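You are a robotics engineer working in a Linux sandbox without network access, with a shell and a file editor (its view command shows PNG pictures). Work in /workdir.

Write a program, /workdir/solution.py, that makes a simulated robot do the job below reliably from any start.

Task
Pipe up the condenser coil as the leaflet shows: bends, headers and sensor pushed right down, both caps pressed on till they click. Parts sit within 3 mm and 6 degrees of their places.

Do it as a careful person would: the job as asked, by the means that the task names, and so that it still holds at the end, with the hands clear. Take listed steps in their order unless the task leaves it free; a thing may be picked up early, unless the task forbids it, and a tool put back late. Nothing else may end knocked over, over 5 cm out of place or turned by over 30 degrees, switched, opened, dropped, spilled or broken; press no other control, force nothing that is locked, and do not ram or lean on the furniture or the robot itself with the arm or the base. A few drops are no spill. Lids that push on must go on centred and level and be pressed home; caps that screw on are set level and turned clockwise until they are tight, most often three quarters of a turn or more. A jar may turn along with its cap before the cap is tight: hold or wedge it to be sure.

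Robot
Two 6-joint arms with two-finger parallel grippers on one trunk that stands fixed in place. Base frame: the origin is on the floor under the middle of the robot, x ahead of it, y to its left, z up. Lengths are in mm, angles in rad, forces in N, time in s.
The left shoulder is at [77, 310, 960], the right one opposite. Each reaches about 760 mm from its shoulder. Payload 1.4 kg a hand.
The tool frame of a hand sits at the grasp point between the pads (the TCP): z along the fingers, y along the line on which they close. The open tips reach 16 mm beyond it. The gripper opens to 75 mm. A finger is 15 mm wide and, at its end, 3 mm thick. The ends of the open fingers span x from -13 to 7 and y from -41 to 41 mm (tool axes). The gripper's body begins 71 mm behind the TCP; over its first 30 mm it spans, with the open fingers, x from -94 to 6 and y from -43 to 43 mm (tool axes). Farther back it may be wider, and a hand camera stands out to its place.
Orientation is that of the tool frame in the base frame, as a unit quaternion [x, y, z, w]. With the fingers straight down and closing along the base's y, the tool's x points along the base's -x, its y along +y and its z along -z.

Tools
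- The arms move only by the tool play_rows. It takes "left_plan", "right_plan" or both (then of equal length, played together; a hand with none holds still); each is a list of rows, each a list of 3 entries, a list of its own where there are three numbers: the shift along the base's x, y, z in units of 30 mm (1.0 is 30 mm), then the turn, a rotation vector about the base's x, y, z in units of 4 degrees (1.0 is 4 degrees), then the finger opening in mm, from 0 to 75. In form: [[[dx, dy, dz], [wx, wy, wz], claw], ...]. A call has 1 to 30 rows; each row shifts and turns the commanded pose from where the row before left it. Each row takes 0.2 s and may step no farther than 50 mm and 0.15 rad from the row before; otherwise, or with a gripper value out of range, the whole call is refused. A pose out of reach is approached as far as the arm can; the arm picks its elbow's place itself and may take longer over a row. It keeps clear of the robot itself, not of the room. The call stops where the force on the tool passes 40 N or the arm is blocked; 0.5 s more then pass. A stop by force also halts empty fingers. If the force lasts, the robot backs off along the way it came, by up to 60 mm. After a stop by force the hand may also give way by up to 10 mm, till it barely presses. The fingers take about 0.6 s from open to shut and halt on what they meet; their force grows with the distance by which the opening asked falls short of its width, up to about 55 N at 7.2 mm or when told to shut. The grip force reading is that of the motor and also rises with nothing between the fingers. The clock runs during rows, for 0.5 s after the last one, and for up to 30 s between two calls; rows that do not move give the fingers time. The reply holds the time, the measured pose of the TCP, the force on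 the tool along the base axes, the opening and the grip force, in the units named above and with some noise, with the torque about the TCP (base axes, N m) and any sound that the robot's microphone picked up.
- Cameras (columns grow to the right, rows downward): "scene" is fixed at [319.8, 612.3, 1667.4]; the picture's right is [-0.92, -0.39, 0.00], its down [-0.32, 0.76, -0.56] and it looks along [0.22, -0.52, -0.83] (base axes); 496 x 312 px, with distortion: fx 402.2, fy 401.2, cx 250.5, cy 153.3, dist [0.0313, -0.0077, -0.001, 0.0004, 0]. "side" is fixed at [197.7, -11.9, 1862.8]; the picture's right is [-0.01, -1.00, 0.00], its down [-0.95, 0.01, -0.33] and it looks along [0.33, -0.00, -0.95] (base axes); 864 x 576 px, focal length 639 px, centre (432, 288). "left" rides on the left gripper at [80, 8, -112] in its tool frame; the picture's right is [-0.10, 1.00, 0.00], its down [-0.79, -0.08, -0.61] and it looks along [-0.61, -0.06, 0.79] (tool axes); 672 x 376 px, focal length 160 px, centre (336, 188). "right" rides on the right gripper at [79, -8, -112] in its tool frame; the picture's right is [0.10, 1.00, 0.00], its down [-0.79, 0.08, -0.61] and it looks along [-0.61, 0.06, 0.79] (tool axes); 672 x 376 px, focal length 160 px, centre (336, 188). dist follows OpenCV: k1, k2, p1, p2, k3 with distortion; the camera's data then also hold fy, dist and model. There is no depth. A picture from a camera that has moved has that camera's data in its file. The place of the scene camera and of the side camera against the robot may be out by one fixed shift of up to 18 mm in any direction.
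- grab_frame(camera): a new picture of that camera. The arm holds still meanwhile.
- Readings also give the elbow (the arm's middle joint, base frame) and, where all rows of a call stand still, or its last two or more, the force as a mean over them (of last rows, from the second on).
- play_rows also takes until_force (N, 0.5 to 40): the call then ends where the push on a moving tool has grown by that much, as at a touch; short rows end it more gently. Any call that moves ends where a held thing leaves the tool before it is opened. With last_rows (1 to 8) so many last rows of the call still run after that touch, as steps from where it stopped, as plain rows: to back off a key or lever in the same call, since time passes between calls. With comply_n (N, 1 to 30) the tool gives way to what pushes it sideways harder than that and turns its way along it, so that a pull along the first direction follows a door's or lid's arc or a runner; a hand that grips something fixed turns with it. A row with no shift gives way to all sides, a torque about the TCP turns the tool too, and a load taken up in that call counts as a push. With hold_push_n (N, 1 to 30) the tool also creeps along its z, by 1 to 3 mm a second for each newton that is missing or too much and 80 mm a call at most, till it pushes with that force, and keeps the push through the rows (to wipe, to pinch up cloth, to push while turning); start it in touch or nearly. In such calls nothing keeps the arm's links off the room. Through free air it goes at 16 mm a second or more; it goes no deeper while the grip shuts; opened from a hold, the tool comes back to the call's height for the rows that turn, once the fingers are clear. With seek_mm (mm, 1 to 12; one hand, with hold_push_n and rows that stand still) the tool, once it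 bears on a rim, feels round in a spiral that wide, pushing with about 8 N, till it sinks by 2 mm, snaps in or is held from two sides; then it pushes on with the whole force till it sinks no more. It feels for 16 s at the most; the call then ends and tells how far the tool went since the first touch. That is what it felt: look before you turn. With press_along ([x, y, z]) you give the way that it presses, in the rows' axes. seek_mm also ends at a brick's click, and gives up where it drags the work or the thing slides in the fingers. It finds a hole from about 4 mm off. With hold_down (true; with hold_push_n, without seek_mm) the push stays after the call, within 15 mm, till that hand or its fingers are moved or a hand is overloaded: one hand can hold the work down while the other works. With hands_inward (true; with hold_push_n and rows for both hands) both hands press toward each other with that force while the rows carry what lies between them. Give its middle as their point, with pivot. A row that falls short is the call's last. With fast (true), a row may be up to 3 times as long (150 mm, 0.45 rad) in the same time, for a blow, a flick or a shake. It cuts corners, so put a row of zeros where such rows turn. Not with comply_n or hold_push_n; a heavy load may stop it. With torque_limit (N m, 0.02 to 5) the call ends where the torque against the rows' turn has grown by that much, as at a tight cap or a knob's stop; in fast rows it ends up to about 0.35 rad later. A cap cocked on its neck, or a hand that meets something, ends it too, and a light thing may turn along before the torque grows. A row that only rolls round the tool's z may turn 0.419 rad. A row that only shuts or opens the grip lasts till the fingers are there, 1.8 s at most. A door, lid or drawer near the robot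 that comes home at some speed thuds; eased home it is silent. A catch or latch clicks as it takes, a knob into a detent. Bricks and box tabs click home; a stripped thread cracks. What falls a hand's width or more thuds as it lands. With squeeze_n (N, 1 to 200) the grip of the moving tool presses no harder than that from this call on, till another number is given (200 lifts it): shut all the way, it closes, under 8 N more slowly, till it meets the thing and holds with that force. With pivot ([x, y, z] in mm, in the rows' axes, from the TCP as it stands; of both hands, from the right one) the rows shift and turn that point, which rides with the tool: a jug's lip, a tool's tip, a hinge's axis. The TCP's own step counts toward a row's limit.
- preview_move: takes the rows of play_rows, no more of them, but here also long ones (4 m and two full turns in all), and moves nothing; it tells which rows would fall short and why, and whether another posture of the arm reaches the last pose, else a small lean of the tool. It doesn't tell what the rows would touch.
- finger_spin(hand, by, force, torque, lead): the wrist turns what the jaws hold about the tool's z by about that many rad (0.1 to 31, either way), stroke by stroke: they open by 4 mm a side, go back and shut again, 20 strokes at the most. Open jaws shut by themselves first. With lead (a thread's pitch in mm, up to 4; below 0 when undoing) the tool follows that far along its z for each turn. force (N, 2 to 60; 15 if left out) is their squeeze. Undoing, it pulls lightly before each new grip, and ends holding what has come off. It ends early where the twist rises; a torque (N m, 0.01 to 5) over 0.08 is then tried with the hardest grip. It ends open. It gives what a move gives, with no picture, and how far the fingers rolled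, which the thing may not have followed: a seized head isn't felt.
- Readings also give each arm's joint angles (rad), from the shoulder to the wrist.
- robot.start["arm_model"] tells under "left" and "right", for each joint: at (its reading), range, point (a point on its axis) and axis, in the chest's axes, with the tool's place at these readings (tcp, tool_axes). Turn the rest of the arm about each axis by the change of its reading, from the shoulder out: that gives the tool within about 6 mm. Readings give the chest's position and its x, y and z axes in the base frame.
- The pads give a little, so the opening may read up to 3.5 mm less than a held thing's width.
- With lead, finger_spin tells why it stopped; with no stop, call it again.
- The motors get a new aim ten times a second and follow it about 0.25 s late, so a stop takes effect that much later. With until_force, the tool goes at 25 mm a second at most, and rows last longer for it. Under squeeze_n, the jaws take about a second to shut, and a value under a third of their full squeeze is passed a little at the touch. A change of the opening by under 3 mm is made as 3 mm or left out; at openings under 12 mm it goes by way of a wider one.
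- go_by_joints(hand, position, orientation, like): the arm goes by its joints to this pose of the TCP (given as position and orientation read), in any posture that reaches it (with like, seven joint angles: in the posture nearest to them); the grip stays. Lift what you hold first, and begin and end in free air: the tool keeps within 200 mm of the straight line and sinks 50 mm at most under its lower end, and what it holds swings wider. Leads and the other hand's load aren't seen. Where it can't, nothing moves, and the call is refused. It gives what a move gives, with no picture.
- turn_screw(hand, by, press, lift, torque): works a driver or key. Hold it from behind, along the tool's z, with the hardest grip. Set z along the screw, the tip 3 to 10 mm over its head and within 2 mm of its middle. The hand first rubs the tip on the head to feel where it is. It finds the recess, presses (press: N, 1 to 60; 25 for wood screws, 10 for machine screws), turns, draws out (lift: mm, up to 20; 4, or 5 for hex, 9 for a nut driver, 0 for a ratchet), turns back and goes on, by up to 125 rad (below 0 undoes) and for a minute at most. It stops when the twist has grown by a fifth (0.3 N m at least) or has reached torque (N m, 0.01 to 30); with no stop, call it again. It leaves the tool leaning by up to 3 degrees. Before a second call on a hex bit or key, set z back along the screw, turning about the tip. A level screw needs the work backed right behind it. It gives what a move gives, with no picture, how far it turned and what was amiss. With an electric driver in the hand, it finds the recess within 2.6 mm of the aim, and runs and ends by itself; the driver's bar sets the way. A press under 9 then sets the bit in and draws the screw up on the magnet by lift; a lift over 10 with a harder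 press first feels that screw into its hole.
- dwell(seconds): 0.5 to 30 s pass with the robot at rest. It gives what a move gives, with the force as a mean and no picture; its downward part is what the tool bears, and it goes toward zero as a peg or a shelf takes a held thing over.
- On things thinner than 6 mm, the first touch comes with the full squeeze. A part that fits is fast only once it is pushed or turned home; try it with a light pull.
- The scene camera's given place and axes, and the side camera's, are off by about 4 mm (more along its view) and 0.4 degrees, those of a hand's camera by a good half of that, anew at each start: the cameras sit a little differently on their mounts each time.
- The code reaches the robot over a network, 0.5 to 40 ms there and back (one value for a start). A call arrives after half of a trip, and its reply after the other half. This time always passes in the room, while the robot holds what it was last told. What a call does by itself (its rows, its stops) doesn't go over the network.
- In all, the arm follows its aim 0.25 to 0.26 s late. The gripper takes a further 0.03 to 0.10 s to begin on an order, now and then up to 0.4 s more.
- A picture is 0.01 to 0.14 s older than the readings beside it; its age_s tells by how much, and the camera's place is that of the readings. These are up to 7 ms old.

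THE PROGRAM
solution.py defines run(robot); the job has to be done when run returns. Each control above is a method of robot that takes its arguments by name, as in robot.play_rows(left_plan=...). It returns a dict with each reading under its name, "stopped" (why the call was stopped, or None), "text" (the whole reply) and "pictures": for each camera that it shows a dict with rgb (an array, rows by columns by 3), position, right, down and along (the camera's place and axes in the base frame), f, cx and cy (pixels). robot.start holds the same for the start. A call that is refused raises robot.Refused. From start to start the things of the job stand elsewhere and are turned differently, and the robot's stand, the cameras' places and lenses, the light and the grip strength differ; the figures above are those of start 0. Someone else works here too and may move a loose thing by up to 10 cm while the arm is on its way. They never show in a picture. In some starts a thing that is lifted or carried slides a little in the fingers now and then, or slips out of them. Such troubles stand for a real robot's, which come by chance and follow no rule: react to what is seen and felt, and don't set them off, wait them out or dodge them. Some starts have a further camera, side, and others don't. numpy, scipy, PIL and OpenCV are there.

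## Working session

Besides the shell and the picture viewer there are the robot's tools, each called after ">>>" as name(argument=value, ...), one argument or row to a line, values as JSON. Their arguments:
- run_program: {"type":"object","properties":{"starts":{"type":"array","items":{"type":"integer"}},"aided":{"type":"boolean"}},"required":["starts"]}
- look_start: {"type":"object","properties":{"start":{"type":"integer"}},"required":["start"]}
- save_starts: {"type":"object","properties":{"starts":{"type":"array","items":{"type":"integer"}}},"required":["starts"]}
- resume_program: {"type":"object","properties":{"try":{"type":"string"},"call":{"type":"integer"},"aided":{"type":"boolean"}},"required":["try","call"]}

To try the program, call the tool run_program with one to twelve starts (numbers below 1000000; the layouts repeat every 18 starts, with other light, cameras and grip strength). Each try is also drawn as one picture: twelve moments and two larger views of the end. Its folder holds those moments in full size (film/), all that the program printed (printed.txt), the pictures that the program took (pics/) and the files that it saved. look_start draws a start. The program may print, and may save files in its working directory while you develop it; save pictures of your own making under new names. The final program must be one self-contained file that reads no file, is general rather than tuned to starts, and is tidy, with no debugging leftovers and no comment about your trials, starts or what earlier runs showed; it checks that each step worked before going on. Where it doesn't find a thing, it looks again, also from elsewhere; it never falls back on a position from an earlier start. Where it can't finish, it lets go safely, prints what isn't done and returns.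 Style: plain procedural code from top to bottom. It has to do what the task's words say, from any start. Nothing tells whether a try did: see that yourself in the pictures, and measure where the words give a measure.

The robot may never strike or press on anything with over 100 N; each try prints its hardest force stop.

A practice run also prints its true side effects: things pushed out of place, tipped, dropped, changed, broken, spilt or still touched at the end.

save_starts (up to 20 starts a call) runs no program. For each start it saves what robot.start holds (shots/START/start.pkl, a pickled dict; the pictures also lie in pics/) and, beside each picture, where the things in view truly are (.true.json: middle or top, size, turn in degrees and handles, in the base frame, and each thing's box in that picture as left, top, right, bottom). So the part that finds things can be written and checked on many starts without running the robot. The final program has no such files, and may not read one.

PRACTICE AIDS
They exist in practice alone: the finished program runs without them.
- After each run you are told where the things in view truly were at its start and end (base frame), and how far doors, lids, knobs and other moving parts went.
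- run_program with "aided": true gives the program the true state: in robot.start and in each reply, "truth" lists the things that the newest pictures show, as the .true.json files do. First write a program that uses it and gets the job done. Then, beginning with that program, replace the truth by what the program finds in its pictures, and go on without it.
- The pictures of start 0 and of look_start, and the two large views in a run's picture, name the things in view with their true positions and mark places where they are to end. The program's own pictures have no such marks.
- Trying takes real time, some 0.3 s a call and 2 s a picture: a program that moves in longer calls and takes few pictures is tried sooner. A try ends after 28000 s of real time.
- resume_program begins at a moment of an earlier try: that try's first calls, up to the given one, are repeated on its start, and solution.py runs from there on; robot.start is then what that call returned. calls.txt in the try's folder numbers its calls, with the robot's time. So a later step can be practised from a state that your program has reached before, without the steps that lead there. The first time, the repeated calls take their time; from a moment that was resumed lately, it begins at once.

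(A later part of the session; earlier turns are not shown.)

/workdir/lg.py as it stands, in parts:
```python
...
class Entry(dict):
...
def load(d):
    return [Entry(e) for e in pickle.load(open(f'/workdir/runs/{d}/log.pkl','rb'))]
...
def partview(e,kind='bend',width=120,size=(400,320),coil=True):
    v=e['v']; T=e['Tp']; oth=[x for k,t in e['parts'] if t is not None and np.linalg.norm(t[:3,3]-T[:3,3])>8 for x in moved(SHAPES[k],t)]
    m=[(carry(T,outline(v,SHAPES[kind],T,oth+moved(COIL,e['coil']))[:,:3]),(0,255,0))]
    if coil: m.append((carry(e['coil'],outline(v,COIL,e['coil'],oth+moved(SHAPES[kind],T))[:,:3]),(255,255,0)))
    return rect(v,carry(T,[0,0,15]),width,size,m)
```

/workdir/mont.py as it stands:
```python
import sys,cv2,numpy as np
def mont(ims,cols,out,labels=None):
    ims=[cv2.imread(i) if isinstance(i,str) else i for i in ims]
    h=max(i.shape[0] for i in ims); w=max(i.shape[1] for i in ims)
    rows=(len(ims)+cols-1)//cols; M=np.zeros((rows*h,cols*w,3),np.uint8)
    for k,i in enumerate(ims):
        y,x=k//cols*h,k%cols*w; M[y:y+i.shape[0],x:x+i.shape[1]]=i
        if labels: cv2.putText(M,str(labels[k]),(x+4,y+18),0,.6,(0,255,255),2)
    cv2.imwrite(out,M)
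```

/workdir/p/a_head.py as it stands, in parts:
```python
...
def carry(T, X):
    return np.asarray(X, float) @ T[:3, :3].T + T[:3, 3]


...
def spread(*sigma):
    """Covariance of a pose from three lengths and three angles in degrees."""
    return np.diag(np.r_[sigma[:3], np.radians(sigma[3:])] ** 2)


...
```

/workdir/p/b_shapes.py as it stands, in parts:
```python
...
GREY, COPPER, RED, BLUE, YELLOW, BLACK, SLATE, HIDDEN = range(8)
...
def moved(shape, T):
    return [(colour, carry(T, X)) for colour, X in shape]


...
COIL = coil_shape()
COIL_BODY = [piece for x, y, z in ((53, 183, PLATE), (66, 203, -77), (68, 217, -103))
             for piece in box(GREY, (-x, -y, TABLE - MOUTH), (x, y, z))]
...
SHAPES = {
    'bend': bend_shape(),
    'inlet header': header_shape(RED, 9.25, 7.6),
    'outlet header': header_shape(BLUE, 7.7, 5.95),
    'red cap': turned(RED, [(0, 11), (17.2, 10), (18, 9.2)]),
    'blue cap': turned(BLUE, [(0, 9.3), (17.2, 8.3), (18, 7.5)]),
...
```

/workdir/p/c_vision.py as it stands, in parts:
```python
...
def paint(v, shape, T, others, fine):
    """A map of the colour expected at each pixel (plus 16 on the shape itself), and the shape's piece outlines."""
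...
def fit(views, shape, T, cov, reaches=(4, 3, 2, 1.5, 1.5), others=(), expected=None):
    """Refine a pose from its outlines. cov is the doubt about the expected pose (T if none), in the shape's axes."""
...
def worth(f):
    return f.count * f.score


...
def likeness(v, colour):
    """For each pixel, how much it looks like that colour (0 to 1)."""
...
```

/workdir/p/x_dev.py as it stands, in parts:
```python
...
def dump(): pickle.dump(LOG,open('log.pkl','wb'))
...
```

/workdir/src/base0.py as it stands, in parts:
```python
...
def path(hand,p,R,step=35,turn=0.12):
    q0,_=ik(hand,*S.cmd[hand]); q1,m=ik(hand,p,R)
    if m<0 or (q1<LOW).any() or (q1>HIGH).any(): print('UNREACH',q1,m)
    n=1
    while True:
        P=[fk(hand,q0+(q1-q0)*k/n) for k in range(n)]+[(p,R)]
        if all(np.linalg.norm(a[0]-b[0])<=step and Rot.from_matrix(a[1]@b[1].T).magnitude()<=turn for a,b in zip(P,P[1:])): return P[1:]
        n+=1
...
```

>>> run_program(
  starts=[404,405,406,407,409,411,412,413,415,416],
)

```text
start 404: the program ran to its end; ended at 1394 s after 450 calls; force stops 0; side effects: none; picture: runs/050_start404/film.png
truly, at the start (base frame, mm): copper coil bend middle [500.0, 173.0, 766.0], turned -4.0 degrees; copper coil bend middle [497.0, 131.0, 766.0], turned -4.0 degrees; copper coil bend middle [494.0, 89.0, 766.0], turned -4.0 degrees; copper coil bend middle [492.0, 47.0, 766.0], turned -4.0 degrees; copper coil bend middle [489.0, 5.0, 766.0], turned -4.0 degrees; copper coil bend middle [486.0, -37.0, 766.0], turned -4.0 degrees; copper coil bend middle [483.0, -79.0, 766.0], turned -4.0 degrees; copper coil bend middle [481.0, -121.0, 766.0], turned -4.0 degrees; copper coil bend middle [478.0, -163.0, 766.0], turned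 -4.0 degrees; copper coil bend middle [475.0, -204.0, 766.0], turned -4.0 degrees; inlet header middle [774.0, 341.0, 793.0], turned -15.0 degrees; outlet header middle [677.0, -211.0, 793.0], turned -1.0 degrees; yellow coil sensor middle [567.0, -277.0, 767.0], turned 10.0 degrees; red header cap middle [605.0, 312.0, 749.0], turned 125.0 degrees; blue header cap middle [710.0, -333.0, 749.0], turned -111.0 degrees
truly, at the end (base frame, mm): copper coil bend middle [688.0, 136.0, 862.0], turned 90.0 degrees; copper coil bend middle [655.0, 117.0, 862.0], turned 90.0 degrees; copper coil bend middle [622.0, 136.0, 862.0], turned 90.0 degrees; copper coil bend middle [638.0, 184.0, 862.0], turned -30.0 degrees; copper coil bend middle [638.0, 31.0, 862.0], turned -30.0 degrees; copper coil bend middle [672.0, -83.0, 862.0], turned 30.0 degrees; copper coil bend middle [671.0, 69.0, 862.0], turned 30.0 degrees; copper coil bend middle [622.0, -17.0, 862.0], turned -91.0 degrees; copper coil bend middle [655.0, -36.0, 862.0], turned -90.0 degrees; copper coil bend middle [688.0, -17.0, 862.0], turned -90.0 degrees; inlet header middle [688.0, 117.0, 889.0], turned -90.0 degrees; outlet header middle [622.0, 3.0, 889.0], turned 90.0 degrees; yellow coil sensor middle [685.0, -117.0, 862.0], turned 11.0 degrees; red header cap middle [688.0, 117.0, 931.0], turned 150.0 degrees; blue header cap middle [622.0, 3.0, 931.0], turned -80.0 degrees; sensor holder block middle [620.0, -295.0, 747.0], turned -90.0 degrees
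all parts are seated
time 1393.8

start 405: the program ran to its end; ended at 1442 s after 470 calls; force stops 0; side effects: none; picture: runs/050_start405/film.png
truly, at the start (base frame, mm): copper coil bend middle [477.0, 308.0, 761.0], turned 167.0 degrees; copper coil bend middle [483.0, 233.0, 766.0], turned -2.0 degrees; copper coil bend middle [482.0, 191.0, 766.0], turned -2.0 degrees; copper coil bend middle [480.0, 149.0, 766.0], turned -2.0 degrees; copper coil bend middle [479.0, 107.0, 766.0], turned -2.0 degrees; copper coil bend middle [477.0, 65.0, 766.0], turned -2.0 degrees; copper coil bend middle [476.0, 23.0, 766.0], turned -2.0 degrees; copper coil bend middle [474.0, -19.0, 766.0], turned -2.0 degrees; copper coil bend middle [473.0, -61.0, 766.0], turned -2.0 degrees; copper coil bend middle [471.0, -103.0, 766.0], turned -2.0 degrees; inlet header middle [626.0, 411.0, 793.0], turned 8.0 degrees; outlet header middle [679.0, -152.0, 793.0], turned 1.0 degrees; yellow coil sensor middle [562.0, -215.0, 767.0], turned 166.0 degrees; red header cap middle [704.0, 501.0, 749.0], turned 134.0 degrees; blue header cap middle [490.0, -324.0, 749.0], turned -6.0 degrees
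truly, at the end (base frame, mm): copper coil bend middle [688.0, 33.0, 862.0], turned 90.0 degrees; copper coil bend middle [688.0, 186.0, 862.0], turned 90.0 degrees; copper coil bend middle [655.0, 167.0, 862.0], turned 90.0 degrees; copper coil bend middle [655.0, 15.0, 862.0], turned 90.0 degrees; copper coil bend middle [622.0, 186.0, 862.0], turned 90.0 degrees; copper coil bend middle [622.0, 34.0, 862.0], turned 90.0 degrees; copper coil bend middle [638.0, 233.0, 862.0], turned -30.0 degrees; copper coil bend middle [672.0, 119.0, 862.0], turned 30.0 degrees; copper coil bend middle [639.0, 81.0, 862.0], turned -30.0 degrees; copper coil bend middle [672.0, -33.0, 862.0], turned 30.0 degrees; inlet header middle [688.0, 167.0, 889.0], turned -90.0 degrees; outlet header middle [622.0, 52.0, 889.0], turned 90.0 degrees; yellow coil sensor middle [685.0, -67.0, 862.0], turned -147.0 degrees; red header cap middle [688.0, 167.0, 931.0], turned 118.0 degrees; blue header cap middle [622.0, 52.0, 931.0], turned -22.0 degrees; header holder block middle [622.0, 409.0, 747.0], turned -83.0 degrees
all parts are seated
time 1441.7

start 406: the program ran to its end; ended at 1916 s after 608 calls; force stops 0; side effects: none; picture: runs/050_start406/film.png
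truly, at the start (base frame, mm): copper coil bend middle [506.0, 180.0, 766.0], turned 3.0 degrees; copper coil bend middle [508.0, 138.0, 766.0], turned 3.0 degrees; copper coil bend middle [510.0, 96.0, 766.0], turned 3.0 degrees; copper coil bend middle [512.0, 54.0, 766.0], turned 3.0 degrees; copper coil bend middle [515.0, 12.0, 766.0], turned 3.0 degrees; copper coil bend middle [517.0, -30.0, 766.0], turned 3.0 degrees; copper coil bend middle [519.0, -72.0, 766.0], turned 3.0 degrees; copper coil bend middle [521.0, -114.0, 766.0], turned 3.0 degrees; copper coil bend middle [523.0, -156.0, 766.0], turned 3.0 degrees; copper coil bend middle [525.0, -197.0, 766.0], turned 3.0 degrees; inlet header middle [655.0, 273.0, 793.0], turned -7.0 degrees; outlet header middle [718.0, -252.0, 793.0], turned 2.0 degrees; yellow coil sensor middle [458.0, -277.0, 767.0], turned 98.0 degrees; red header cap middle [516.0, 331.0, 749.0], turned 67.0 degrees; blue header cap middle [562.0, -337.0, 749.0], turned 71.0 degrees
truly, at the end (base frame, mm): copper coil bend middle [688.0, 86.0, 862.0], turned 90.0 degrees; copper coil bend middle [655.0, 67.0, 862.0], turned 90.0 degrees; copper coil bend middle [622.0, 86.0, 862.0], turned 90.0 degrees; copper coil bend middle [639.0, 133.0, 862.0], turned -30.0 degrees; copper coil bend middle [639.0, -19.0, 862.0], turned -30.0 degrees; copper coil bend middle [672.0, -133.0, 862.0], turned 30.0 degrees; copper coil bend middle [671.0, 19.0, 862.0], turned 30.0 degrees; copper coil bend middle [622.0, -66.0, 862.0], turned -90.0 degrees; copper coil bend middle [655.0, -86.0, 862.0], turned -90.0 degrees; copper coil bend middle [688.0, -67.0, 862.0], turned -90.0 degrees; inlet header middle [688.0, 66.0, 889.0],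 turned -90.0 degrees; outlet header middle [623.0, -48.0, 889.0], turned 90.0 degrees; yellow coil sensor middle [685.0, -167.0, 862.0], turned 143.0 degrees; red header cap middle [688.0, 66.0, 931.0], turned 66.0 degrees; blue header cap middle [623.0, -48.0, 931.0], turned 88.0 degrees; sensor holder block middle [620.0, -345.0, 747.0], turned -90.0 degrees
bend: the part does not go home 1063.5 []
all parts are seated
time 1915.8

start 407: the program ran to its end; ended at 1663 s after 538 calls; force stops 0; side effects: none; picture: runs/050_start407/film.png
truly, at the start (base frame, mm): copper coil bend middle [509.0, 306.0, 766.0], turned -7.0 degrees; copper coil bend middle [504.0, 265.0, 766.0], turned -7.0 degrees; copper coil bend middle [499.0, 223.0, 766.0], turned -7.0 degrees; copper coil bend middle [493.0, 181.0, 766.0], turned -7.0 degrees; copper coil bend middle [488.0, 140.0, 766.0], turned -7.0 degrees; copper coil bend middle [483.0, 98.0, 766.0], turned -7.0 degrees; copper coil bend middle [477.0, 56.0, 766.0], turned -7.0 degrees; copper coil bend middle [472.0, 15.0, 766.0], turned -7.0 degrees; copper coil bend middle [466.0, -27.0, 766.0], turned -7.0 degrees; copper coil bend middle [461.0, -69.0, 766.0], turned -7.0 degrees; inlet header middle [724.0, 366.0, 793.0], turned -26.0 degrees; outlet header middle [579.0, -152.0, 793.0], turned -4.0 degrees; yellow coil sensor middle [666.0, -325.0, 767.0], turned 164.0 degrees; red header cap middle [542.0, 383.0, 749.0], turned -41.0 degrees; blue header cap middle [718.0, -301.0, 749.0], turned -24.0 degrees
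truly, at the end (base frame, mm): copper coil bend middle [688.0, 185.0, 862.0], turned 90.0 degrees; copper coil bend middle [688.0, 33.0, 862.0], turned -90.0 degrees; copper coil bend middle [655.0, 166.0, 862.0], turned 90.0 degrees; copper coil bend middle [655.0, 14.0, 862.0], turned 90.0 degrees; copper coil bend middle [622.0, 185.0, 862.0], turned 90.0 degrees; copper coil bend middle [622.0, 33.0, 862.0], turned 90.0 degrees; copper coil bend middle [638.0, 233.0, 862.0], turned -30.0 degrees; copper coil bend middle [671.0, 119.0, 862.0], turned 31.0 degrees; copper coil bend middle [639.0, 81.0, 862.0], turned -30.0 degrees; copper coil bend middle [671.0, -33.0, 862.0], turned 30.0 degrees; inlet header middle [688.0, 167.0, 889.0], turned -90.0 degrees; outlet header middle [622.0, 52.0, 889.0], turned 90.0 degrees; yellow coil sensor middle [685.0, -67.0, 862.0], turned -164.0 degrees; red header cap middle [688.0, 167.0, 931.0], turned -56.0 degrees; blue header cap middle [622.0, 52.0, 931.0], turned 48.0 degrees; bend holder block middle [483.0, 119.0, 747.0], turned -97.0 degrees
all parts are seated
time 1662.6

start 409: the program ran to its end; ended at 1429 s after 460 calls; force stops 0; side effects: none; picture: runs/050_start409/film.png
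truly, at the start (base frame, mm): copper coil bend middle [493.0, 142.0, 766.0], turned -4.0 degrees; copper coil bend middle [490.0, 100.0, 766.0], turned -4.0 degrees; copper coil bend middle [487.0, 58.0, 766.0], turned -4.0 degrees; copper coil bend middle [483.0, 16.0, 766.0], turned -4.0 degrees; copper coil bend middle [480.0, -26.0, 766.0], turned -4.0 degrees; copper coil bend middle [477.0, -68.0, 766.0], turned -4.0 degrees; copper coil bend middle [473.0, -110.0, 766.0], turned -4.0 degrees; copper coil bend middle [470.0, -151.0, 766.0], turned -4.0 degrees; copper coil bend middle [467.0, -193.0, 766.0], turned -4.0 degrees; copper coil bend middle [565.0, -234.0, 761.0], turned -78.0 degrees; inlet header middle [654.0, 249.0, 793.0], turned -15.0 degrees; outlet header middle [656.0, -303.0, 793.0], turned 0.0 degrees; yellow coil sensor middle [560.0, -363.0, 767.0], turned 70.0 degrees; red header cap middle [577.0, 352.0, 749.0], turned 148.0 degrees; blue header cap middle [725.0, -440.0, 749.0], turned 108.0 degrees
truly, at the end (base frame, mm): copper coil bend middle [688.0, 36.0, 862.0], turned 90.0 degrees; copper coil bend middle [655.0, 17.0, 862.0], turned 90.0 degrees; copper coil bend middle [622.0, 36.0, 862.0], turned 90.0 degrees; copper coil bend middle [638.0, 84.0, 862.0], turned -29.0 degrees; copper coil bend middle [639.0, -69.0, 862.0], turned -30.0 degrees; copper coil bend middle [672.0, -183.0, 862.0], turned 30.0 degrees; copper coil bend middle [671.0, -31.0, 862.0], turned 30.0 degrees; copper coil bend middle [622.0, -117.0, 862.0], turned -89.0 degrees; copper coil bend middle [655.0, -136.0, 862.0], turned -91.0 degrees; copper coil bend middle [688.0, -116.0, 862.0], turned -90.0 degrees; inlet header middle [688.0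, 17.0, 889.0], turned -90.0 degrees; outlet header middle [622.0, -98.0, 889.0], turned 90.0 degrees; yellow coil sensor middle [685.0, -217.0, 862.0], turned 103.0 degrees; red header cap middle [688.0, 17.0, 931.0], turned 118.0 degrees; blue header cap middle [622.0, -98.0, 931.0], turned 108.0 degrees; sensor holder block middle [620.0, -395.0, 747.0], turned -90.0 degrees
all parts are seated
time 1429.2

start 411: the program ran to its end; ended at 1497 s after 490 calls; force stops 0; side effects: none; picture: runs/050_start411/film.png
truly, at the start (base frame, mm): copper coil bend middle [523.0, 290.0, 766.0], turned -12.0 degrees; copper coil bend middle [515.0, 249.0, 766.0], turned -12.0 degrees; copper coil bend middle [506.0, 208.0, 766.0], turned -12.0 degrees; copper coil bend middle [497.0, 167.0, 766.0], turned -12.0 degrees; copper coil bend middle [489.0, 126.0, 766.0], turned -12.0 degrees; copper coil bend middle [480.0, 85.0, 766.0], turned -12.0 degrees; copper coil bend middle [471.0, 44.0, 766.0], turned -12.0 degrees; copper coil bend middle [463.0, 3.0, 766.0], turned -12.0 degrees; copper coil bend middle [454.0, -38.0, 766.0], turned -12.0 degrees; copper coil bend middle [478.0, -153.0, 761.0], turned 136.0 degrees; inlet header middle [688.0, 376.0, 793.0], turned -6.0 degrees; outlet header middle [690.0, -159.0, 793.0], turned -1.0 degrees; yellow coil sensor middle [635.0, -380.0, 767.0], turned -5.0 degrees; red header cap middle [522.0, 416.0, 749.0], turned 66.0 degrees; blue header cap middle [706.0, -257.0, 749.0], turned 103.0 degrees
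truly, at the end (base frame, mm): copper coil bend middle [688.0, 186.0, 862.0], turned 90.0 degrees; copper coil bend middle [655.0, 167.0, 862.0], turned -90.0 degrees; copper coil bend middle [688.0, 34.0, 862.0], turned 90.0 degrees; copper coil bend middle [655.0, 14.0, 862.0], turned 90.0 degrees; copper coil bend middle [622.0, 186.0, 862.0], turned 90.0 degrees; copper coil bend middle [639.0, 233.0, 862.0], turned -30.0 degrees; copper coil bend middle [672.0, 119.0, 862.0], turned 31.0 degrees; copper coil bend middle [639.0, 81.0, 862.0], turned -30.0 degrees; copper coil bend middle [671.0, -33.0, 862.0], turned 30.0 degrees; copper coil bend middle [622.0, 33.0, 862.0], turned 90.0 degrees; inlet header middle [688.0, 167.0, 889.0], turned -90.0 degrees; outlet header middle [622.0, 52.0, 889.0], turned 90.0 degrees; yellow coil sensor middle [685.0, -67.0, 862.0], turned 24.0 degrees; red header cap middle [688.0, 167.0, 931.0], turned 68.0 degrees; blue header cap middle [622.0, 52.0, 931.0], turned 135.0 degrees; bend holder block middle [484.0, 105.0, 747.0], turned -102.0 degrees
all parts are seated
time 1497.2

start 412: the program ran to its end; ended at 1396 s after 459 calls; force stops 0; side effects: none; picture: runs/050_start412/film.png
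truly, at the start (base frame, mm): copper coil bend middle [456.0, 243.0, 766.0], turned 0.0 degrees; copper coil bend middle [456.0, 201.0, 766.0], turned 0.0 degrees; copper coil bend middle [456.0, 159.0, 766.0], turned 0.0 degrees; copper coil bend middle [456.0, 117.0, 766.0], turned 0.0 degrees; copper coil bend middle [456.0, 75.0, 766.0], turned 0.0 degrees; copper coil bend middle [457.0, 33.0, 766.0], turned 0.0 degrees; copper coil bend middle [457.0, -9.0, 766.0], turned 0.0 degrees; copper coil bend middle [457.0, -51.0, 766.0], turned 0.0 degrees; copper coil bend middle [457.0, -93.0, 766.0], turned 0.0 degrees; copper coil bend middle [457.0, -135.0, 766.0], turned 0.0 degrees; inlet header middle [626.0, 281.0, 793.0], turned 18.0 degrees; outlet header middle [735.0, -272.0, 793.0], turned -8.0 degrees; yellow coil sensor middle [511.0, -331.0, 767.0], turned -14.0 degrees; red header cap middle [727.0, 382.0, 749.0], turned -55.0 degrees; blue header cap middle [521.0, -266.0, 749.0], turned 9.0 degrees; bend holder block middle [457.0, 54.0, 747.0], turned -90.0 degrees
truly, at the end (base frame, mm): copper coil bend middle [638.0, 86.0, 862.0], turned 89.0 degrees; copper coil bend middle [605.0, 66.0, 862.0], turned 90.0 degrees; copper coil bend middle [572.0, 85.0, 862.0], turned 90.0 degrees; copper coil bend middle [572.0, -67.0, 862.0], turned 90.0 degrees; copper coil bend middle [589.0, 133.0, 862.0], turned -30.0 degrees; copper coil bend middle [589.0, -19.0, 862.0], turned -30.0 degrees; copper coil bend middle [622.0, -133.0, 862.0], turned 30.0 degrees; copper coil bend middle [622.0, 19.0, 862.0], turned 30.0 degrees; copper coil bend middle [605.0, -86.0, 862.0], turned -90.0 degrees; copper coil bend middle [638.0, -66.0, 862.0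], turned -90.0 degrees; inlet header middle [638.0, 67.0, 889.0], turned 90.0 degrees; outlet header middle [572.0, -47.0, 889.0], turned -90.0 degrees; yellow coil sensor middle [635.0, -167.0, 862.0], turned 17.0 degrees; red header cap middle [638.0, 67.0, 931.0], turned -101.0 degrees; blue header cap middle [572.0, -47.0, 931.0], turned 40.0 degrees; sensor holder block middle [570.0, -345.0, 747.0], turned -90.0 degrees
all parts are seated
time 1396.2

start 413: the program ran to its end; ended at 1325 s after 441 calls; force stops 0; side effects: none; picture: runs/050_start413/film.png
truly, at the start (base frame, mm): copper coil bend middle [454.0, 315.0, 766.0], turned 0.0 degrees; copper coil bend middle [454.0, 273.0, 766.0], turned 0.0 degrees; copper coil bend middle [454.0, 231.0, 766.0], turned 0.0 degrees; copper coil bend middle [454.0, 189.0, 766.0], turned 0.0 degrees; copper coil bend middle [454.0, 147.0, 766.0], turned 0.0 degrees; copper coil bend middle [454.0, 105.0, 766.0], turned 0.0 degrees; copper coil bend middle [454.0, 63.0, 766.0], turned 0.0 degrees; copper coil bend middle [454.0, 21.0, 766.0], turned 0.0 degrees; copper coil bend middle [455.0, -21.0, 766.0], turned 0.0 degrees; copper coil bend middle [488.0, -82.0, 761.0], turned -140.0 degrees; inlet header middle [659.0, 355.0, 793.0], turned -29.0 degrees; outlet header middle [635.0, -218.0, 793.0], turned 7.0 degrees; yellow coil sensor middle [482.0, -248.0, 767.0], turned 65.0 degrees; red header cap middle [637.0, 464.0, 749.0], turned -9.0 degrees; blue header cap middle [560.0, -435.0, 749.0], turned -165.0 degrees; bend holder block middle [454.0, 126.0, 747.0], turned -90.0 degrees
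truly, at the end (base frame, mm): copper coil bend middle [638.0, 135.0, 862.0], turned 90.0 degrees; copper coil bend middle [605.0, 117.0, 862.0], turned 90.0 degrees; copper coil bend middle [572.0, 136.0, 862.0], turned -89.0 degrees; copper coil bend middle [572.0, -16.0, 862.0], turned 89.0 degrees; copper coil bend middle [588.0, 184.0, 862.0], turned -30.0 degrees; copper coil bend middle [622.0, 69.0, 862.0], turned 31.0 degrees; copper coil bend middle [588.0, 31.0, 862.0], turned -30.0 degrees; copper coil bend middle [621.0, -84.0, 862.0], turned 30.0 degrees; copper coil bend middle [638.0, -17.0, 862.0], turned -90.0 degrees; copper coil bend middle [605.0, -36.0, 862.0], turned -90.0 degrees; inlet header middle [638.0, 117.0, 889.0], turned -90.0 degrees; outlet header middle [572.0, 3.0, 889.0], turned 90.0 degrees; yellow coil sensor middle [635.0, -117.0, 862.0], turned 125.0 degrees; red header cap middle [638.0, 117.0, 931.0], turned -40.0 degrees; blue header cap middle [572.0, 3.0, 931.0], turned -135.0 degrees; sensor holder block middle [570.0, -295.0, 747.0], turned -90.0 degrees
all parts are seated
time 1324.7

start 415: the program ran to its end; ended at 1367 s after 452 calls; force stops 0; side effects: none; picture: runs/050_start415/film.png
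truly, at the start (base frame, mm): copper coil bend middle [464.0, 195.0, 766.0], turned -2.0 degrees; copper coil bend middle [462.0, 153.0, 766.0], turned -2.0 degrees; copper coil bend middle [461.0, 111.0, 766.0], turned -2.0 degrees; copper coil bend middle [460.0, 69.0, 766.0], turned -2.0 degrees; copper coil bend middle [459.0, 27.0, 766.0], turned -2.0 degrees; copper coil bend middle [458.0, -15.0, 766.0], turned -2.0 degrees; copper coil bend middle [457.0, -57.0, 766.0], turned -2.0 degrees; copper coil bend middle [455.0, -99.0, 766.0], turned -2.0 degrees; copper coil bend middle [454.0, -141.0, 766.0], turned -2.0 degrees; copper coil bend middle [422.0, -255.0, 761.0], turned 59.0 degrees; inlet header middle [629.0, 277.0, 793.0], turned -27.0 degrees; outlet header middle [643.0, -254.0, 793.0], turned 2.0 degrees; yellow coil sensor middle [513.0, -315.0, 767.0], turned -144.0 degrees; red header cap middle [726.0, 407.0, 749.0], turned 99.0 degrees; blue header cap middle [575.0, -410.0, 749.0], turned 81.0 degrees; bend holder block middle [458.0, 6.0, 747.0], turned -92.0 degrees
truly, at the end (base frame, mm): copper coil bend middle [638.0, 85.0, 862.0], turned 90.0 degrees; copper coil bend middle [605.0, 67.0, 862.0], turned 90.0 degrees; copper coil bend middle [572.0, 86.0, 862.0], turned -90.0 degrees; copper coil bend middle [589.0, 133.0, 862.0], turned -30.0 degrees; copper coil bend middle [589.0, -19.0, 862.0], turned -31.0 degrees; copper coil bend middle [622.0, -133.0, 862.0], turned 30.0 degrees; copper coil bend middle [622.0, 19.0, 862.0], turned 30.0 degrees; copper coil bend middle [572.0, -67.0, 862.0], turned -90.0 degrees; copper coil bend middle [605.0, -85.0, 862.0], turned -90.0 degrees; copper coil bend middle [638.0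, -67.0, 862.0], turned 90.0 degrees; inlet header middle [638.0, 67.0, 889.0], turned -90.0 degrees; outlet header middle [572.0, -48.0, 889.0], turned 90.0 degrees; yellow coil sensor middle [635.0, -167.0, 862.0], turned -84.0 degrees; red header cap middle [638.0, 67.0, 931.0], turned 54.0 degrees; blue header cap middle [572.0, -48.0, 931.0], turned 109.0 degrees; sensor holder block middle [570.0, -345.0, 747.0], turned -90.0 degrees
all parts are seated
time 1366.5

start 416: the program ran to its end; ended at 1432 s after 465 calls; force stops 0; side effects: none; picture: runs/050_start416/film.png
truly, at the start (base frame, mm): copper coil bend middle [467.0, 172.0, 766.0], turned 3.0 degrees; copper coil bend middle [469.0, 130.0, 766.0], turned 3.0 degrees; copper coil bend middle [471.0, 88.0, 766.0], turned 3.0 degrees; copper coil bend middle [473.0, 46.0, 766.0], turned 3.0 degrees; copper coil bend middle [475.0, 4.0, 766.0], turned 3.0 degrees; copper coil bend middle [477.0, -38.0, 766.0], turned 3.0 degrees; copper coil bend middle [479.0, -80.0, 766.0], turned 3.0 degrees; copper coil bend middle [482.0, -122.0, 766.0], turned 3.0 degrees; copper coil bend middle [484.0, -164.0, 766.0], turned 3.0 degrees; copper coil bend middle [486.0, -206.0, 766.0], turned 3.0 degrees; inlet header middle [666.0, 281.0, 793.0], turned 3.0 degrees; outlet header middle [682.0, -258.0, 793.0], turned 0.0 degrees; yellow coil sensor middle [540.0, -254.0, 767.0], turned -176.0 degrees; red header cap middle [705.0, 344.0, 749.0], turned -115.0 degrees; blue header cap middle [666.0, -418.0, 749.0], turned 157.0 degrees; bend holder block middle [476.0, -17.0, 747.0], turned -87.0 degrees
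truly, at the end (base frame, mm): copper coil bend middle [688.0, 86.0, 862.0], turned 90.0 degrees; copper coil bend middle [655.0, 67.0, 862.0], turned 90.0 degrees; copper coil bend middle [622.0, 86.0, 862.0], turned 90.0 degrees; copper coil bend middle [639.0, 133.0, 862.0], turned -30.0 degrees; copper coil bend middle [639.0, -19.0, 862.0], turned -30.0 degrees; copper coil bend middle [672.0, -133.0, 862.0], turned 30.0 degrees; copper coil bend middle [672.0, 19.0, 862.0], turned 30.0 degrees; copper coil bend middle [622.0, -66.0, 862.0], turned -90.0 degrees; copper coil bend middle [655.0, -86.0, 862.0], turned -90.0 degrees; copper coil bend middle [688.0, -66.0, 862.0], turned 90.0 degrees; inlet header middle [688.0, 67.0, 889.0], turned -90.0 degrees; outlet header middle [622.0, -48.0, 889.0], turned 90.0 degrees; yellow coil sensor middle [685.0, -167.0, 862.0], turned -151.0 degrees; red header cap middle [688.0, 67.0, 931.0], turned -116.0 degrees; blue header cap middle [622.0, -48.0, 931.0], turned 174.0 degrees; sensor holder block middle [620.0, -345.0, 747.0], turned -90.0 degrees
all parts are seated
time 1432.3
```

```bash
cd /workdir; n=$(grep -n "does not go home" runs/050_start406/notes.txt | cut -d: -f1); head -n $((n+45)) runs/050_start406/notes.txt | tail -n 190 | grep -v settle | cut -c1-170
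```

```text
    sunk [0.46 0.12 0.83] [-0.42 -0.25]
    held True [-0.03 -0.76 -0.03] 0.72 125 [-0.12 -0.35  0.44  0.64  0.    0.49] 11.1
    centred [0.04 0.11 1.21] [-0.53  0.  ] 0.12
    seen bend 1 True 1.0 188 [-0.13  0.07  0.63] [-0.53 -0.65]
PLAN 728s  bend left 89 [525.  -1. 747.] lean 0 tilt 51 cant 0 12.7 28.7 margin [38. 30.] gap [6. 6.] sight 1.0 
    found 0.91 188 [-1.34  0.04 -0.09 -0.05  0.   -0.04]
    found 0.83 151 [ 1.04 -1.12 -0.93 -0.09  0.01 -0.09]
    found 0.93 150 [-0.19  1.68  0.37 -0.02  0.01 -0.02]
    aside [-1.27  0.47 -0.82]
    grip 11.1 12.7
    held True [ 0.31 -0.07 -0.07] 0.66 119 [ 0.07  0.29  1.04  1.04 -0.05  0.56] 11.1
    slid 0.64 132 False [-0.05 -0.13 -2.81] [ 1.38  0.61 -1.04]
    aim [-1.45  0.81]
    held True [0.2  0.41 0.27] 0.63 107 [ 0.01 -0.46 -1.45 -0.43  0.77 -0.41] 11.1
    slid 0.6 105 False [-0.22 -0.38 -1.68] [-0.1   0.34 -0.62]
    hover [ 0.44  0.15 10.25] [1.54 1.22] 0.7
    held True [-0.08  0.03 -0.1 ] 0.62 98 [-0.02 -0.26 -1.45 -0.13  0.62 -0.09] 11.1
    slid 0.74 105 True [-0.04  0.05 -7.93] [ 0.76  0.06 -0.32]
    hover [-0.31 -0.34 -7.36] [-1.26 -0.64] 0.48
    sunk [ 0.7   1.87 10.46] [-0.67  0.07]
    sunk [5.63 0.02 8.08] [-1.5   0.45]
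    wiggle [2.33 3.22 1.21] 11.1
    wiggle [-5.28  3.21 -2.8 ] 11.1
    wiggled [-5.28  3.21  3.7 ] [ 1.04 -0.53]
    held True [ 0.24  0.16 -0.27] 0.89 102 [ 0.25  0.03  0.51  0.37  1.27 -0.03] 11.1
    centred [-4.44  3.06 -4.26] [ 1.89 -1.81] 5.41
    held True [ 0.83 -1.12  0.5 ] 0.61 99 [-0.06  0.01 -0.11  0.41  0.1  -0.42] 11.1
    slid 0.61 102 False [-0.02  0.02 -0.24] [ 0.36  0.19 -0.47]
    aim [ 0.19 -0.27]
    held True [0.2  0.57 0.23] 0.62 113 [-0.01 -0.1   0.22  0.21  0.29 -0.57] 11.1
    slid 0.71 131 True [-0.21 -0.2  -2.11] [ 1.1  -0.54 -1.55]
    hover [-0.71  2.78  5.82] [-0.83 -0.32] 3.13
    held True [ 0.22 -0.86  0.48] 0.53 94 [-0.1   0.26  0.63 -0.8  -0.3   0.09] 11.1
    slid 0.55 104 False [0.08 0.18 3.1 ] [-1.09  0.25  0.42]
    slid 0.61 117 True [-0.87  2.12  0.95] [ 1.17  1.   -0.  ]
    hover [-1.78  1.88 -1.87] [ 0.3  -1.65] 2.6
    held True [ 0.3  -0.21  0.24] 0.63 113 [-0.16 -0.61 -0.5  -1.44 -0.15  0.67] 10.7
    slid 0.59 114 False [-0.29 -0.45  4.45] [-1.3   0.16  0.5 ]
    hover [-1.85  1.6  -5.98] [0.89 1.06] 2.51
    held True [0.13 1.89 0.25] 0.6 113 [-0.05 -0.64 -0.23 -1.34  0.1   0.71] 10.7
    slid 0.61 122 False [-0.46 -0.68  4.6 ] [-1.67  0.21  0.37]
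    hover [0.82 1.39 0.95] [-0.17 -0.13] 1.63
    held True [0.32 0.73 0.12] 0.6 99 [-0.11 -0.81 -0.29 -1.59 -0.02  0.76] 10.7
    slid 0.65 119 True [-0.39 -0.85  4.78] [-2.26  0.5   0.59]
    hover [ 0.09 -1.16  5.93] [0.59 0.43] 1.22
    sunk [ 3.99 -0.23 12.9 ] [-0.99  0.62]
    sunk [ 6.97 -2.27  7.83] [-1.71  0.84]
    wiggle [8.3  2.57 1.71] 10.7
    wiggle [8.67 2.85 0.21] 10.7
    wiggle [ 4.39 14.24 -8.69] 10.7
    wiggled [ 4.39 14.24 -2.19] [ 0.28 -1.61]
    held True [ 0.67  2.7  -0.04] 0.64 114 [ 0.27  0.16  0.06 -0.31  1.6  -0.08] 10.7
    slid 0.63 114 False [ 0.42 -0.03  0.18] [-0.23  2.28 -0.06]
    centred [8.41 8.31 1.15] [ 0.18 -0.93] 12.17
    held True [0.64 0.21 0.34] 0.57 116 [ 0.08 -0.43  0.   -1.18  0.12  0.22] 10.7
    slid 0.64 132 True [-0.2  -0.47 -4.54] [-1.01 -0.14  0.41]
    aim [-3.16  1.91]
    held True [-0.05  0.3   0.07] 0.62 112 [-0.07  0.22 -0.69  0.4   0.08 -0.31] 10.7
    slid 0.64 114 False [ 0.05  0.2  -1.51] [ 0.4   0.43 -0.48]
    hover [-1.08 -0.81  6.13] [-0.39 -0.5 ] 1.41
    held True [ 0.46  0.07 -0.03] 0.7 122 [-0.09  0.11 -0.68  0.26 -0.33 -0.57] 10.7
    slid 0.66 118 False [ 0.    0.08 -1.05] [ 0.2  -0.02 -0.54]
    hover [-0.08  0.45 -3.54] [-0.16  0.3 ] 0.51
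    sunk [-2.09  1.33  8.74] [-0.2   0.14]
    sunk [ 2.59 -0.26  7.61] [-1.36  0.74]
    wiggle [0.65 2.92 0.44] 10.7
    wiggle [-2.3   2.18  0.72] 10.7
    wiggle [-1.7   3.98  1.09] 10.7
    wiggled [-1.7   3.98  7.59] [ 0.2  -0.38]
    held True [ 0.05 -0.58  0.18] 0.66 129 [ 0.1   0.14 -0.35  0.26  0.28  0.45] 10.7
    slid 0.67 130 False [ 0.21  0.05 -0.57] [0.27 0.37 0.48]
    aim [ 1.44 -1.1 ]
    held True [ 0.25 -0.54  0.28] 0.64 115 [-0.06  0.21 -0.68  0.37 -0.01  0.25] 10.7
    slid 0.62 125 False [0.19 0.03 3.42] [0.1  0.25 0.21]
    hover [ 0.94  0.51 11.74] [-0.77  0.25] 1.1
    held True [-0.11  1.11  0.11] 0.62 117 [-0.01  0.08 -0.33  0.17  0.46 -0.43] 10.7
    slid 0.63 122 False [-0.01  0.09 -1.09] [ 0.15  0.06 -0.47]
    hover [-0.72  1.81 -0.28] [ 0.38 -0.18] 2.06
    held True [-0.09  0.38 -0.16] 0.6 103 [-0.11  0.27 -0.74  0.54 -0.05  0.17] 10.7
    slid 0.57 110 False [0.11 0.22 3.22] [ 0.37  0.04 -0.03]
    hover [ 1.4  -1.66  8.91] [-1.53  0.34] 2.22
    held True [-0.51  1.09 -0.22] 0.66 109 [ 0.06 -0.03 -0.1  -0.01  0.44 -0.12] 10.7
    slid 0.66 111 False [-0.   -0.1  -0.25] [-0.12  0.08 -0.17]
    hover [-1.32 -0.13 -0.72] [0.75 0.21] 1.37
    sunk [ 7.18 -2.51 10.25] [-1.1   0.51]
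    sunk [ 8.13 -1.72  5.17] [-1.52  0.58]
    held True [-0.03  1.67 -0.07] 0.64 119 [-0.06 -0.45 -0.45 -0.5   0.01 -0.4 ] 10.7
    slid 0.64 116 False [-0.28 -0.37 -1.37] [-0.52 -0.11 -0.35]
    centred [ 7.6  -2.11  4.64] [-1.93  1.24] 7.92
    held True [ 0.08 -1.    0.38] 0.56 116 [-0.02  0.22 -0.23  0.54  0.04 -0.01] 10.7
    slid 0.61 129 False [ 0.05  0.31 -3.08] [ 0.82 -0.48 -0.45]
    aim [-4.42  2.73]
    held True [0.24 0.09 0.27] 0.6 124 [ 0.02  0.03 -0.21  0.18  0.2   0.01] 10.7
    slid 0.61 124 False [ 0.06 -0.03 -0.69] [0.11 0.3  0.02]
    hover [0.09 2.31 6.61] [0.48 0.2 ] 2.44
    held True [ 0.22 -0.73  0.11] 0.61 104 [-0.04  0.07 -0.43  0.17  0.09 -0.32] 10.7
    slid 0.64 112 False [ 0.04 -0.05  3.36] [-0.08  0.17 -0.37]
    hover [-0.32 -1.43  2.72] [-0.41  0.13] 1.6
    held True [0.11 0.06 0.13] 0.61 122 [-0.04  0.11 -0.65  0.31  0.   -0.45] 10.7
    slid 0.65 128 False [-0.02  0.08 -2.48] [ 0.38 -0.3  -0.84]
    hover [ 0.46  0.63 -0.43] [-0.51 -0.18] 0.78
    sunk [-2.26  2.67  9.99] [-0.44  0.24]
    sunk [0.75 2.09 8.64] [-1.18  0.67]
    wiggle [0.2  3.22 2.11] 10.7
    wiggle [-2.31  1.57  2.34] 10.7
    wiggle [2.34 0.56 2.84] 10.7
    wiggled [2.34 0.56 9.34] [-0.23  0.24]
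bend: the part does not go home 1063.5 []
    held True [-0.04  0.13  0.02] 0.65 131 [ 0.04  0.31 -0.87  0.67  0.17  0.39] 10.7
    slid 0.67 157 False [ 0.03  0.39 -2.64] [ 0.81 -0.66 -0.51]
    rest 171.6 [430. 270. 740.] 0.0
    held True [ 0.05 -0.08  0.04] 0.5 117 [ 0.01  0.23 -0.03  0.5  -0.18 -0.48] 10.7
    slid 0.61 137 True [0.16 0.36 3.54] [ 0.29  1.08 -0.13]
    piped 0.63 560 [-0.54  1.11  0.56]
    held True [ 0.11 -0.59 -0.12] 0.6 121 [0.5  0.22 0.17 0.39 2.88 1.04] 10.7
    slid 0.61 123 False [0.31 0.43 0.19] [0.38 2.88 1.02]
    stood [-1.11 -0.14  1.12] [-0.06 -0.51]
    survey [] inl 0.57 0.88 out 0.53 0.91 ben 0.69 0.89 ben 0.61 0.93 red 0.87 0.87 blu 0.86 0.99 sen 0.83 0.94
PLAN 1163s  bend left 112 [435. 272. 741.] lean 0 tilt 51 cant 0 12.7 28.7 margin [36. 31.] gap [4. 6.] sight 1.0 
    found 0.97 283 [-1.68 -0.39  0.46  0.05 -0.01 -0.93]
    found 0.99 228 [ 0.82  2.34 -0.77 -0.08  0.08 -0.04]
    found 0.88 169 [ 0.15 -0.43 -0.36  0.06  0.02  0.06]
    aside [-0.16 -0.77  0.1 ]
    grip 11.1 12.7
    held True [-0.08  0.12 -0.21] 0.76 127 [-0.05 -0.24 -0.15 -0.45  0.21  0.04] 11.1
    aim [-1.46  0.82]
    held True [-0.04 -0.64  0.3 ] 0.68 106 [-0.13 -0.26 -0.16 -0.41  0.13 -0.17] 11.1
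    slid 0.73 121 False [-0.07  0.06 -4.52] [ 0.37  0.05 -0.16]
    hover [0.59 1.76 7.74] [ 0.01 -0.04] 1.87
    held True [ 0.22 -0.82  0.12] 0.74 111 [-0.09 -0.23 -0.15 -0.41  0.32  0.05] 11.1
    hover [ 1.57 -1.19  3.92] [-0.32  0.21] 1.98
    held True [ 0.2  -0.72 -0.07] 0.72 108 [-0.09 -0.16 -0.2  -0.35  0.36  0.15] 11.1
    hover [ 0.1   0.31 -1.21] [ 0.07 -0.15] 0.37
    sunk [-0.38 -0.05  3.54] [-0.13  0.2 ]
    sunk [-0.59  0.36  1.47] [-0.09  0.38]
    held True [ 0.02  0.67 -0.35] 0.65 84 [-0.11 -0.24 -0.07  0.   -0.22 -0.32] 11.1
    slid 0.73 84 False [-0.31 -0.1  -5.71] [ 0.03 -1.09  0.03]
    centred [ 0.37 -0.2   0.86] [-0.77  0.19] 0.47
    seen bend 1 True 0.99 80 [-0.07 -0.03  0.65] [-1.07  1.12]
PLAN 1260s  bend right 92 [526. -42. 746.] lean 0 tilt 45 cant 0 12.7 28.7 margin [45. 29.] gap [6. 6.] sight 1.0 
    found 0.93 183 [-0.58  0.08 -0.69  0.01  0.    0.05]
```

```bash
cd /workdir; cat > t75.py <<'EOF'
from lg import *
ims=[];names=[]
d,t0,t1=sys.argv[1],float(sys.argv[2]),float(sys.argv[3])
for e in [e for e in load(d) if t0<=e['time']<=t1 and e['tag'] in ('held','slid')][:int(sys.argv[4]) if sys.argv[4:] else 8]:
    ims.append(partview(e,e['kind'],90,(380,330),False)); names.append('%s %s %.0f'%(d[-3:],e['tag'],e['time']))
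mont(ims,4,'v/a.png',names)
EOF
python3 t75.py 050_start406 740 800
```

```text
(no output)
```

View /workdir/v/a.png

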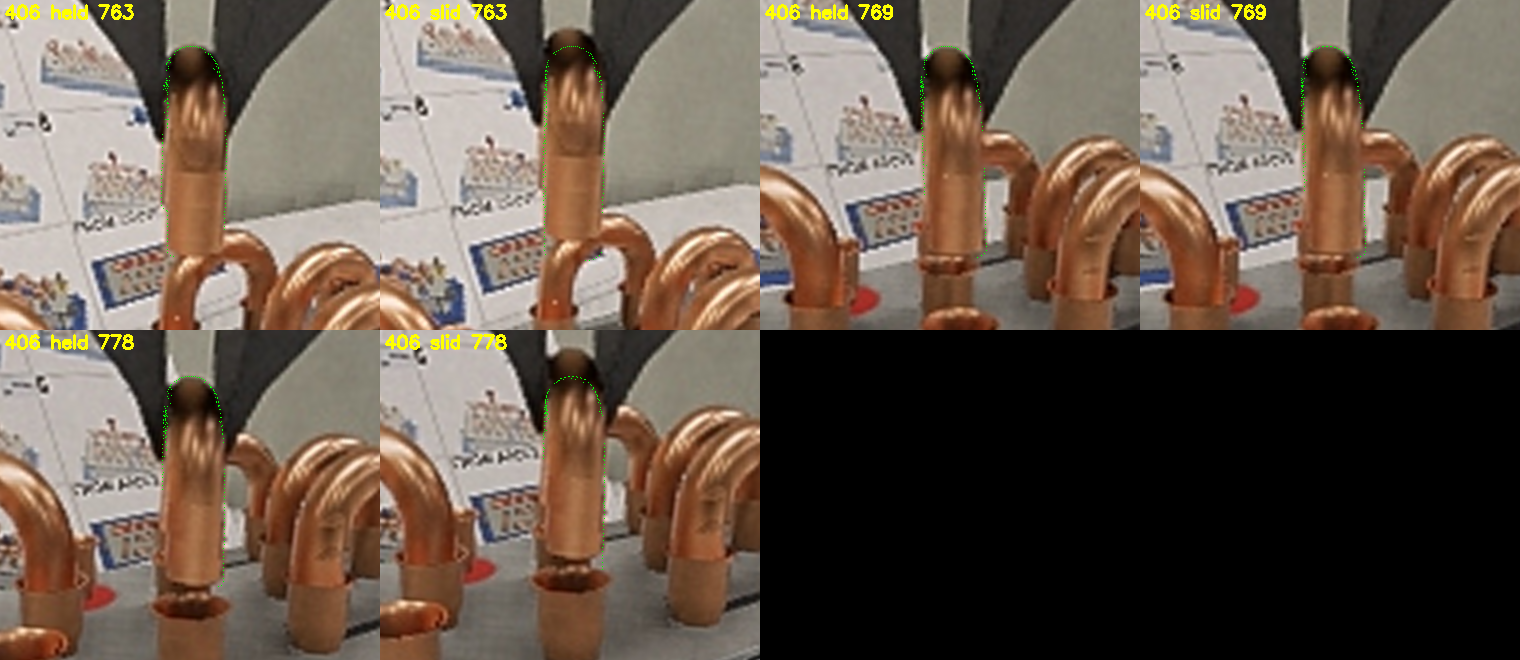

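```bash
cd /workdir; cat > t76.py <<'EOF'
from lg import *
import os,builtins
print=builtins.print
rows=[]
for d in sorted(os.listdir('runs')):
    if not os.path.exists(f'runs/{d}/log.pkl') or d[:3]<'034' or d[:3] in('048','049','050'): continue
    try: L=load(d)
    except Exception as x: continue
    for e in L:
        if e['tag']!='held' or not e.get('truth') or 'gripped' not in e: continue
        kind=e['kind']; key={'bend':'bend','inlet header':'inlet','outlet header':'outlet','red cap':'red','blue cap':'blue','sensor':'coil sensor'}[kind]
        tr=[t for t in e['truth'] if key in t['name'] and 'holder' not in t['name'] and ('cap' in t['name'])==('cap' in kind)]
        if not tr: continue
        sh=np.array([655 if e['coil'][0,3]>630 else 605,round((e['coil'][1,3])/50)*50,0])-e['coil'][:3,3]*[1,1,0]
        X=np.vstack([X for _,X in SHAPES[kind]]); mid=(X.min(0)+X.max(0))/2
        t=min(tr,key=lambda t:np.linalg.norm(carry(e['Tp'],mid)+sh-t['centre']))
        if np.linalg.norm(carry(e['Tp'],mid)+sh-t['centre'])>30: continue
        rows.append(dict(run=d,e=e,true=np.array(t['centre'])-sh,mid=mid,slid=[x for x in L if x['tag']=='slid' and x['time']==e['time']]))
    print(d,len(rows),flush=True)
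pickle.dump([dict(r,e=dict(r['e']),slid=[x['Tp'] for x in r['slid']]) for r in rows],open('v/held.pkl','wb'))
EOF
python3 t76.py | tail -3; ls -la v/held.pkl; python3 - <<'EOF'
from lg import *
import builtins; print=builtins.print
R=pickle.load(open('v/held.pkl','rb'))
for kind in SHAPES:
    r=[x for x in R if x['e']['kind']==kind]
    dz=np.array([[(carry(x['e'][k],x['mid'])-x['true'])[2] for k in('gripped','Tp')] for x in r])
    print(kind,len(r),np.percentile(dz[:,0],[0,1,5,25,50,75,95,99,100]),np.percentile(dz[:,1],[0,1,5,25,50,75,95,99,100]))
EOF
```

```text
047_start313 2727
047_start317 2806
047_start320 2886
-rw-r--r-- 1 agent agent 352833722 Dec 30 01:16 v/held.pkl
bend 1933 [-19.86  -6.51  -0.89   0.05   0.58   1.08   2.04   4.98  13.79] [-20.14  -6.67  -0.53   0.25   0.56   0.87   1.23   3.7   13.66]
inlet header 195 [-4.09 -1.1  -0.13  0.31  0.7   1.17  4.69  6.83  7.55] [-4.44 -0.84 -0.23  0.34  0.66  0.95  1.5   2.42  7.31]
outlet header 211 [-15.73 -11.76  -0.15   0.45   0.71   1.01   2.11   5.99   7.43] [-15.77 -11.56  -0.06   0.44   0.7    1.02   1.84   2.38   3.13]
red cap 143 [-19.09  -2.68  -0.67   0.04   0.4    0.67   1.17   1.6    2.72] [-19.25  -2.58  -0.34   0.03   0.27   0.59   1.06   1.3    2.56]
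blue cap 178 [-1.   -0.69 -0.32  0.05  0.45  0.81  1.25  2.    2.29] [-1.07 -0.87 -0.35  0.03  0.32  0.64  1.1   1.39  1.48]
sensor 226 [-1.29 -1.2  -0.77 -0.19  0.13  0.45  0.85  1.07  1.34] [-1.19 -0.73 -0.48 -0.08  0.15  0.4   0.8   0.99  1.06]
```

```bash
cd /workdir; cat > t77.py <<'EOF'
from lg import *
import builtins; print=builtins.print
R=pickle.load(open('v/held.pkl','rb')); out=[]
for x in R:
    if not x['slid']: continue
    e=Entry(x['e']); kind=e['kind']; sh=SHAPES[kind]
    err=lambda T:(carry(T,x['mid'])-x['true'])[2]
    for n,T in enumerate(x['slid']):
        a,b=err(e['Tp']),err(T)
        if abs(a-b)<2.5: continue
        cls='real' if abs(b)<abs(a) else 'false'
        v=e['v']; oth=[p for k,t in e['parts'] if t is not None for p in moved(SHAPES[k],t)]+moved(COIL+COIL_BODY,e['coil'])+e['fixtures']
        F=[fit([v],sh,P,spread(.05,.05,.05,.05,.05,.05),(1.5,),oth) for P in (e['Tp'],T)]
        ratio=worth(F[1])/max(worth(F[0]),1)
        if F[1].score<0.55 or ratio<1.15: continue
        la,lb=(paint(v,sh,P,oth,1)[0] for P in (e['Tp'],T))
        g=v.rgb.astype(float).mean(2); bg=np.median(g[(la==0)&(lb==0)])
        pale=(g>0.55*bg)*likeness(v,GREY)
        vac=(la>=16)&(lb==0); new=(lb>=16)&(la==0)
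        out.append((cls,kind,x['run'],round(e['time']),n,round(a,1),round(b,1),round(F[0].score,2),round(F[1].score,2),round(ratio,2),vac.sum(),round(float(pale[vac].mean()),2) if vac.any() else -1,new.sum(),round(float(pale[new].mean()),2) if new.any() else -1))
for o in sorted(out): print(*o)
EOF
python3 t77.py
```

```text
Traceback (most recent call last):
  File "/workdir/t77.py", line 12, in <module>
    v=e['v']; oth=[p for k,t in e['parts'] if t is not None for p in moved(SHAPES[k],t)]+moved(COIL+COIL_BODY,e['coil'])+e['fixtures']
                                                                                                                         ~^^^^^^^^^^^^
  File "/workdir/lg.py", line 10, in __getitem__
    return dict.__getitem__(e,k)
           ~~~~~~~~~~~~~~~~^^^^^
KeyError: 'fixtures'
```

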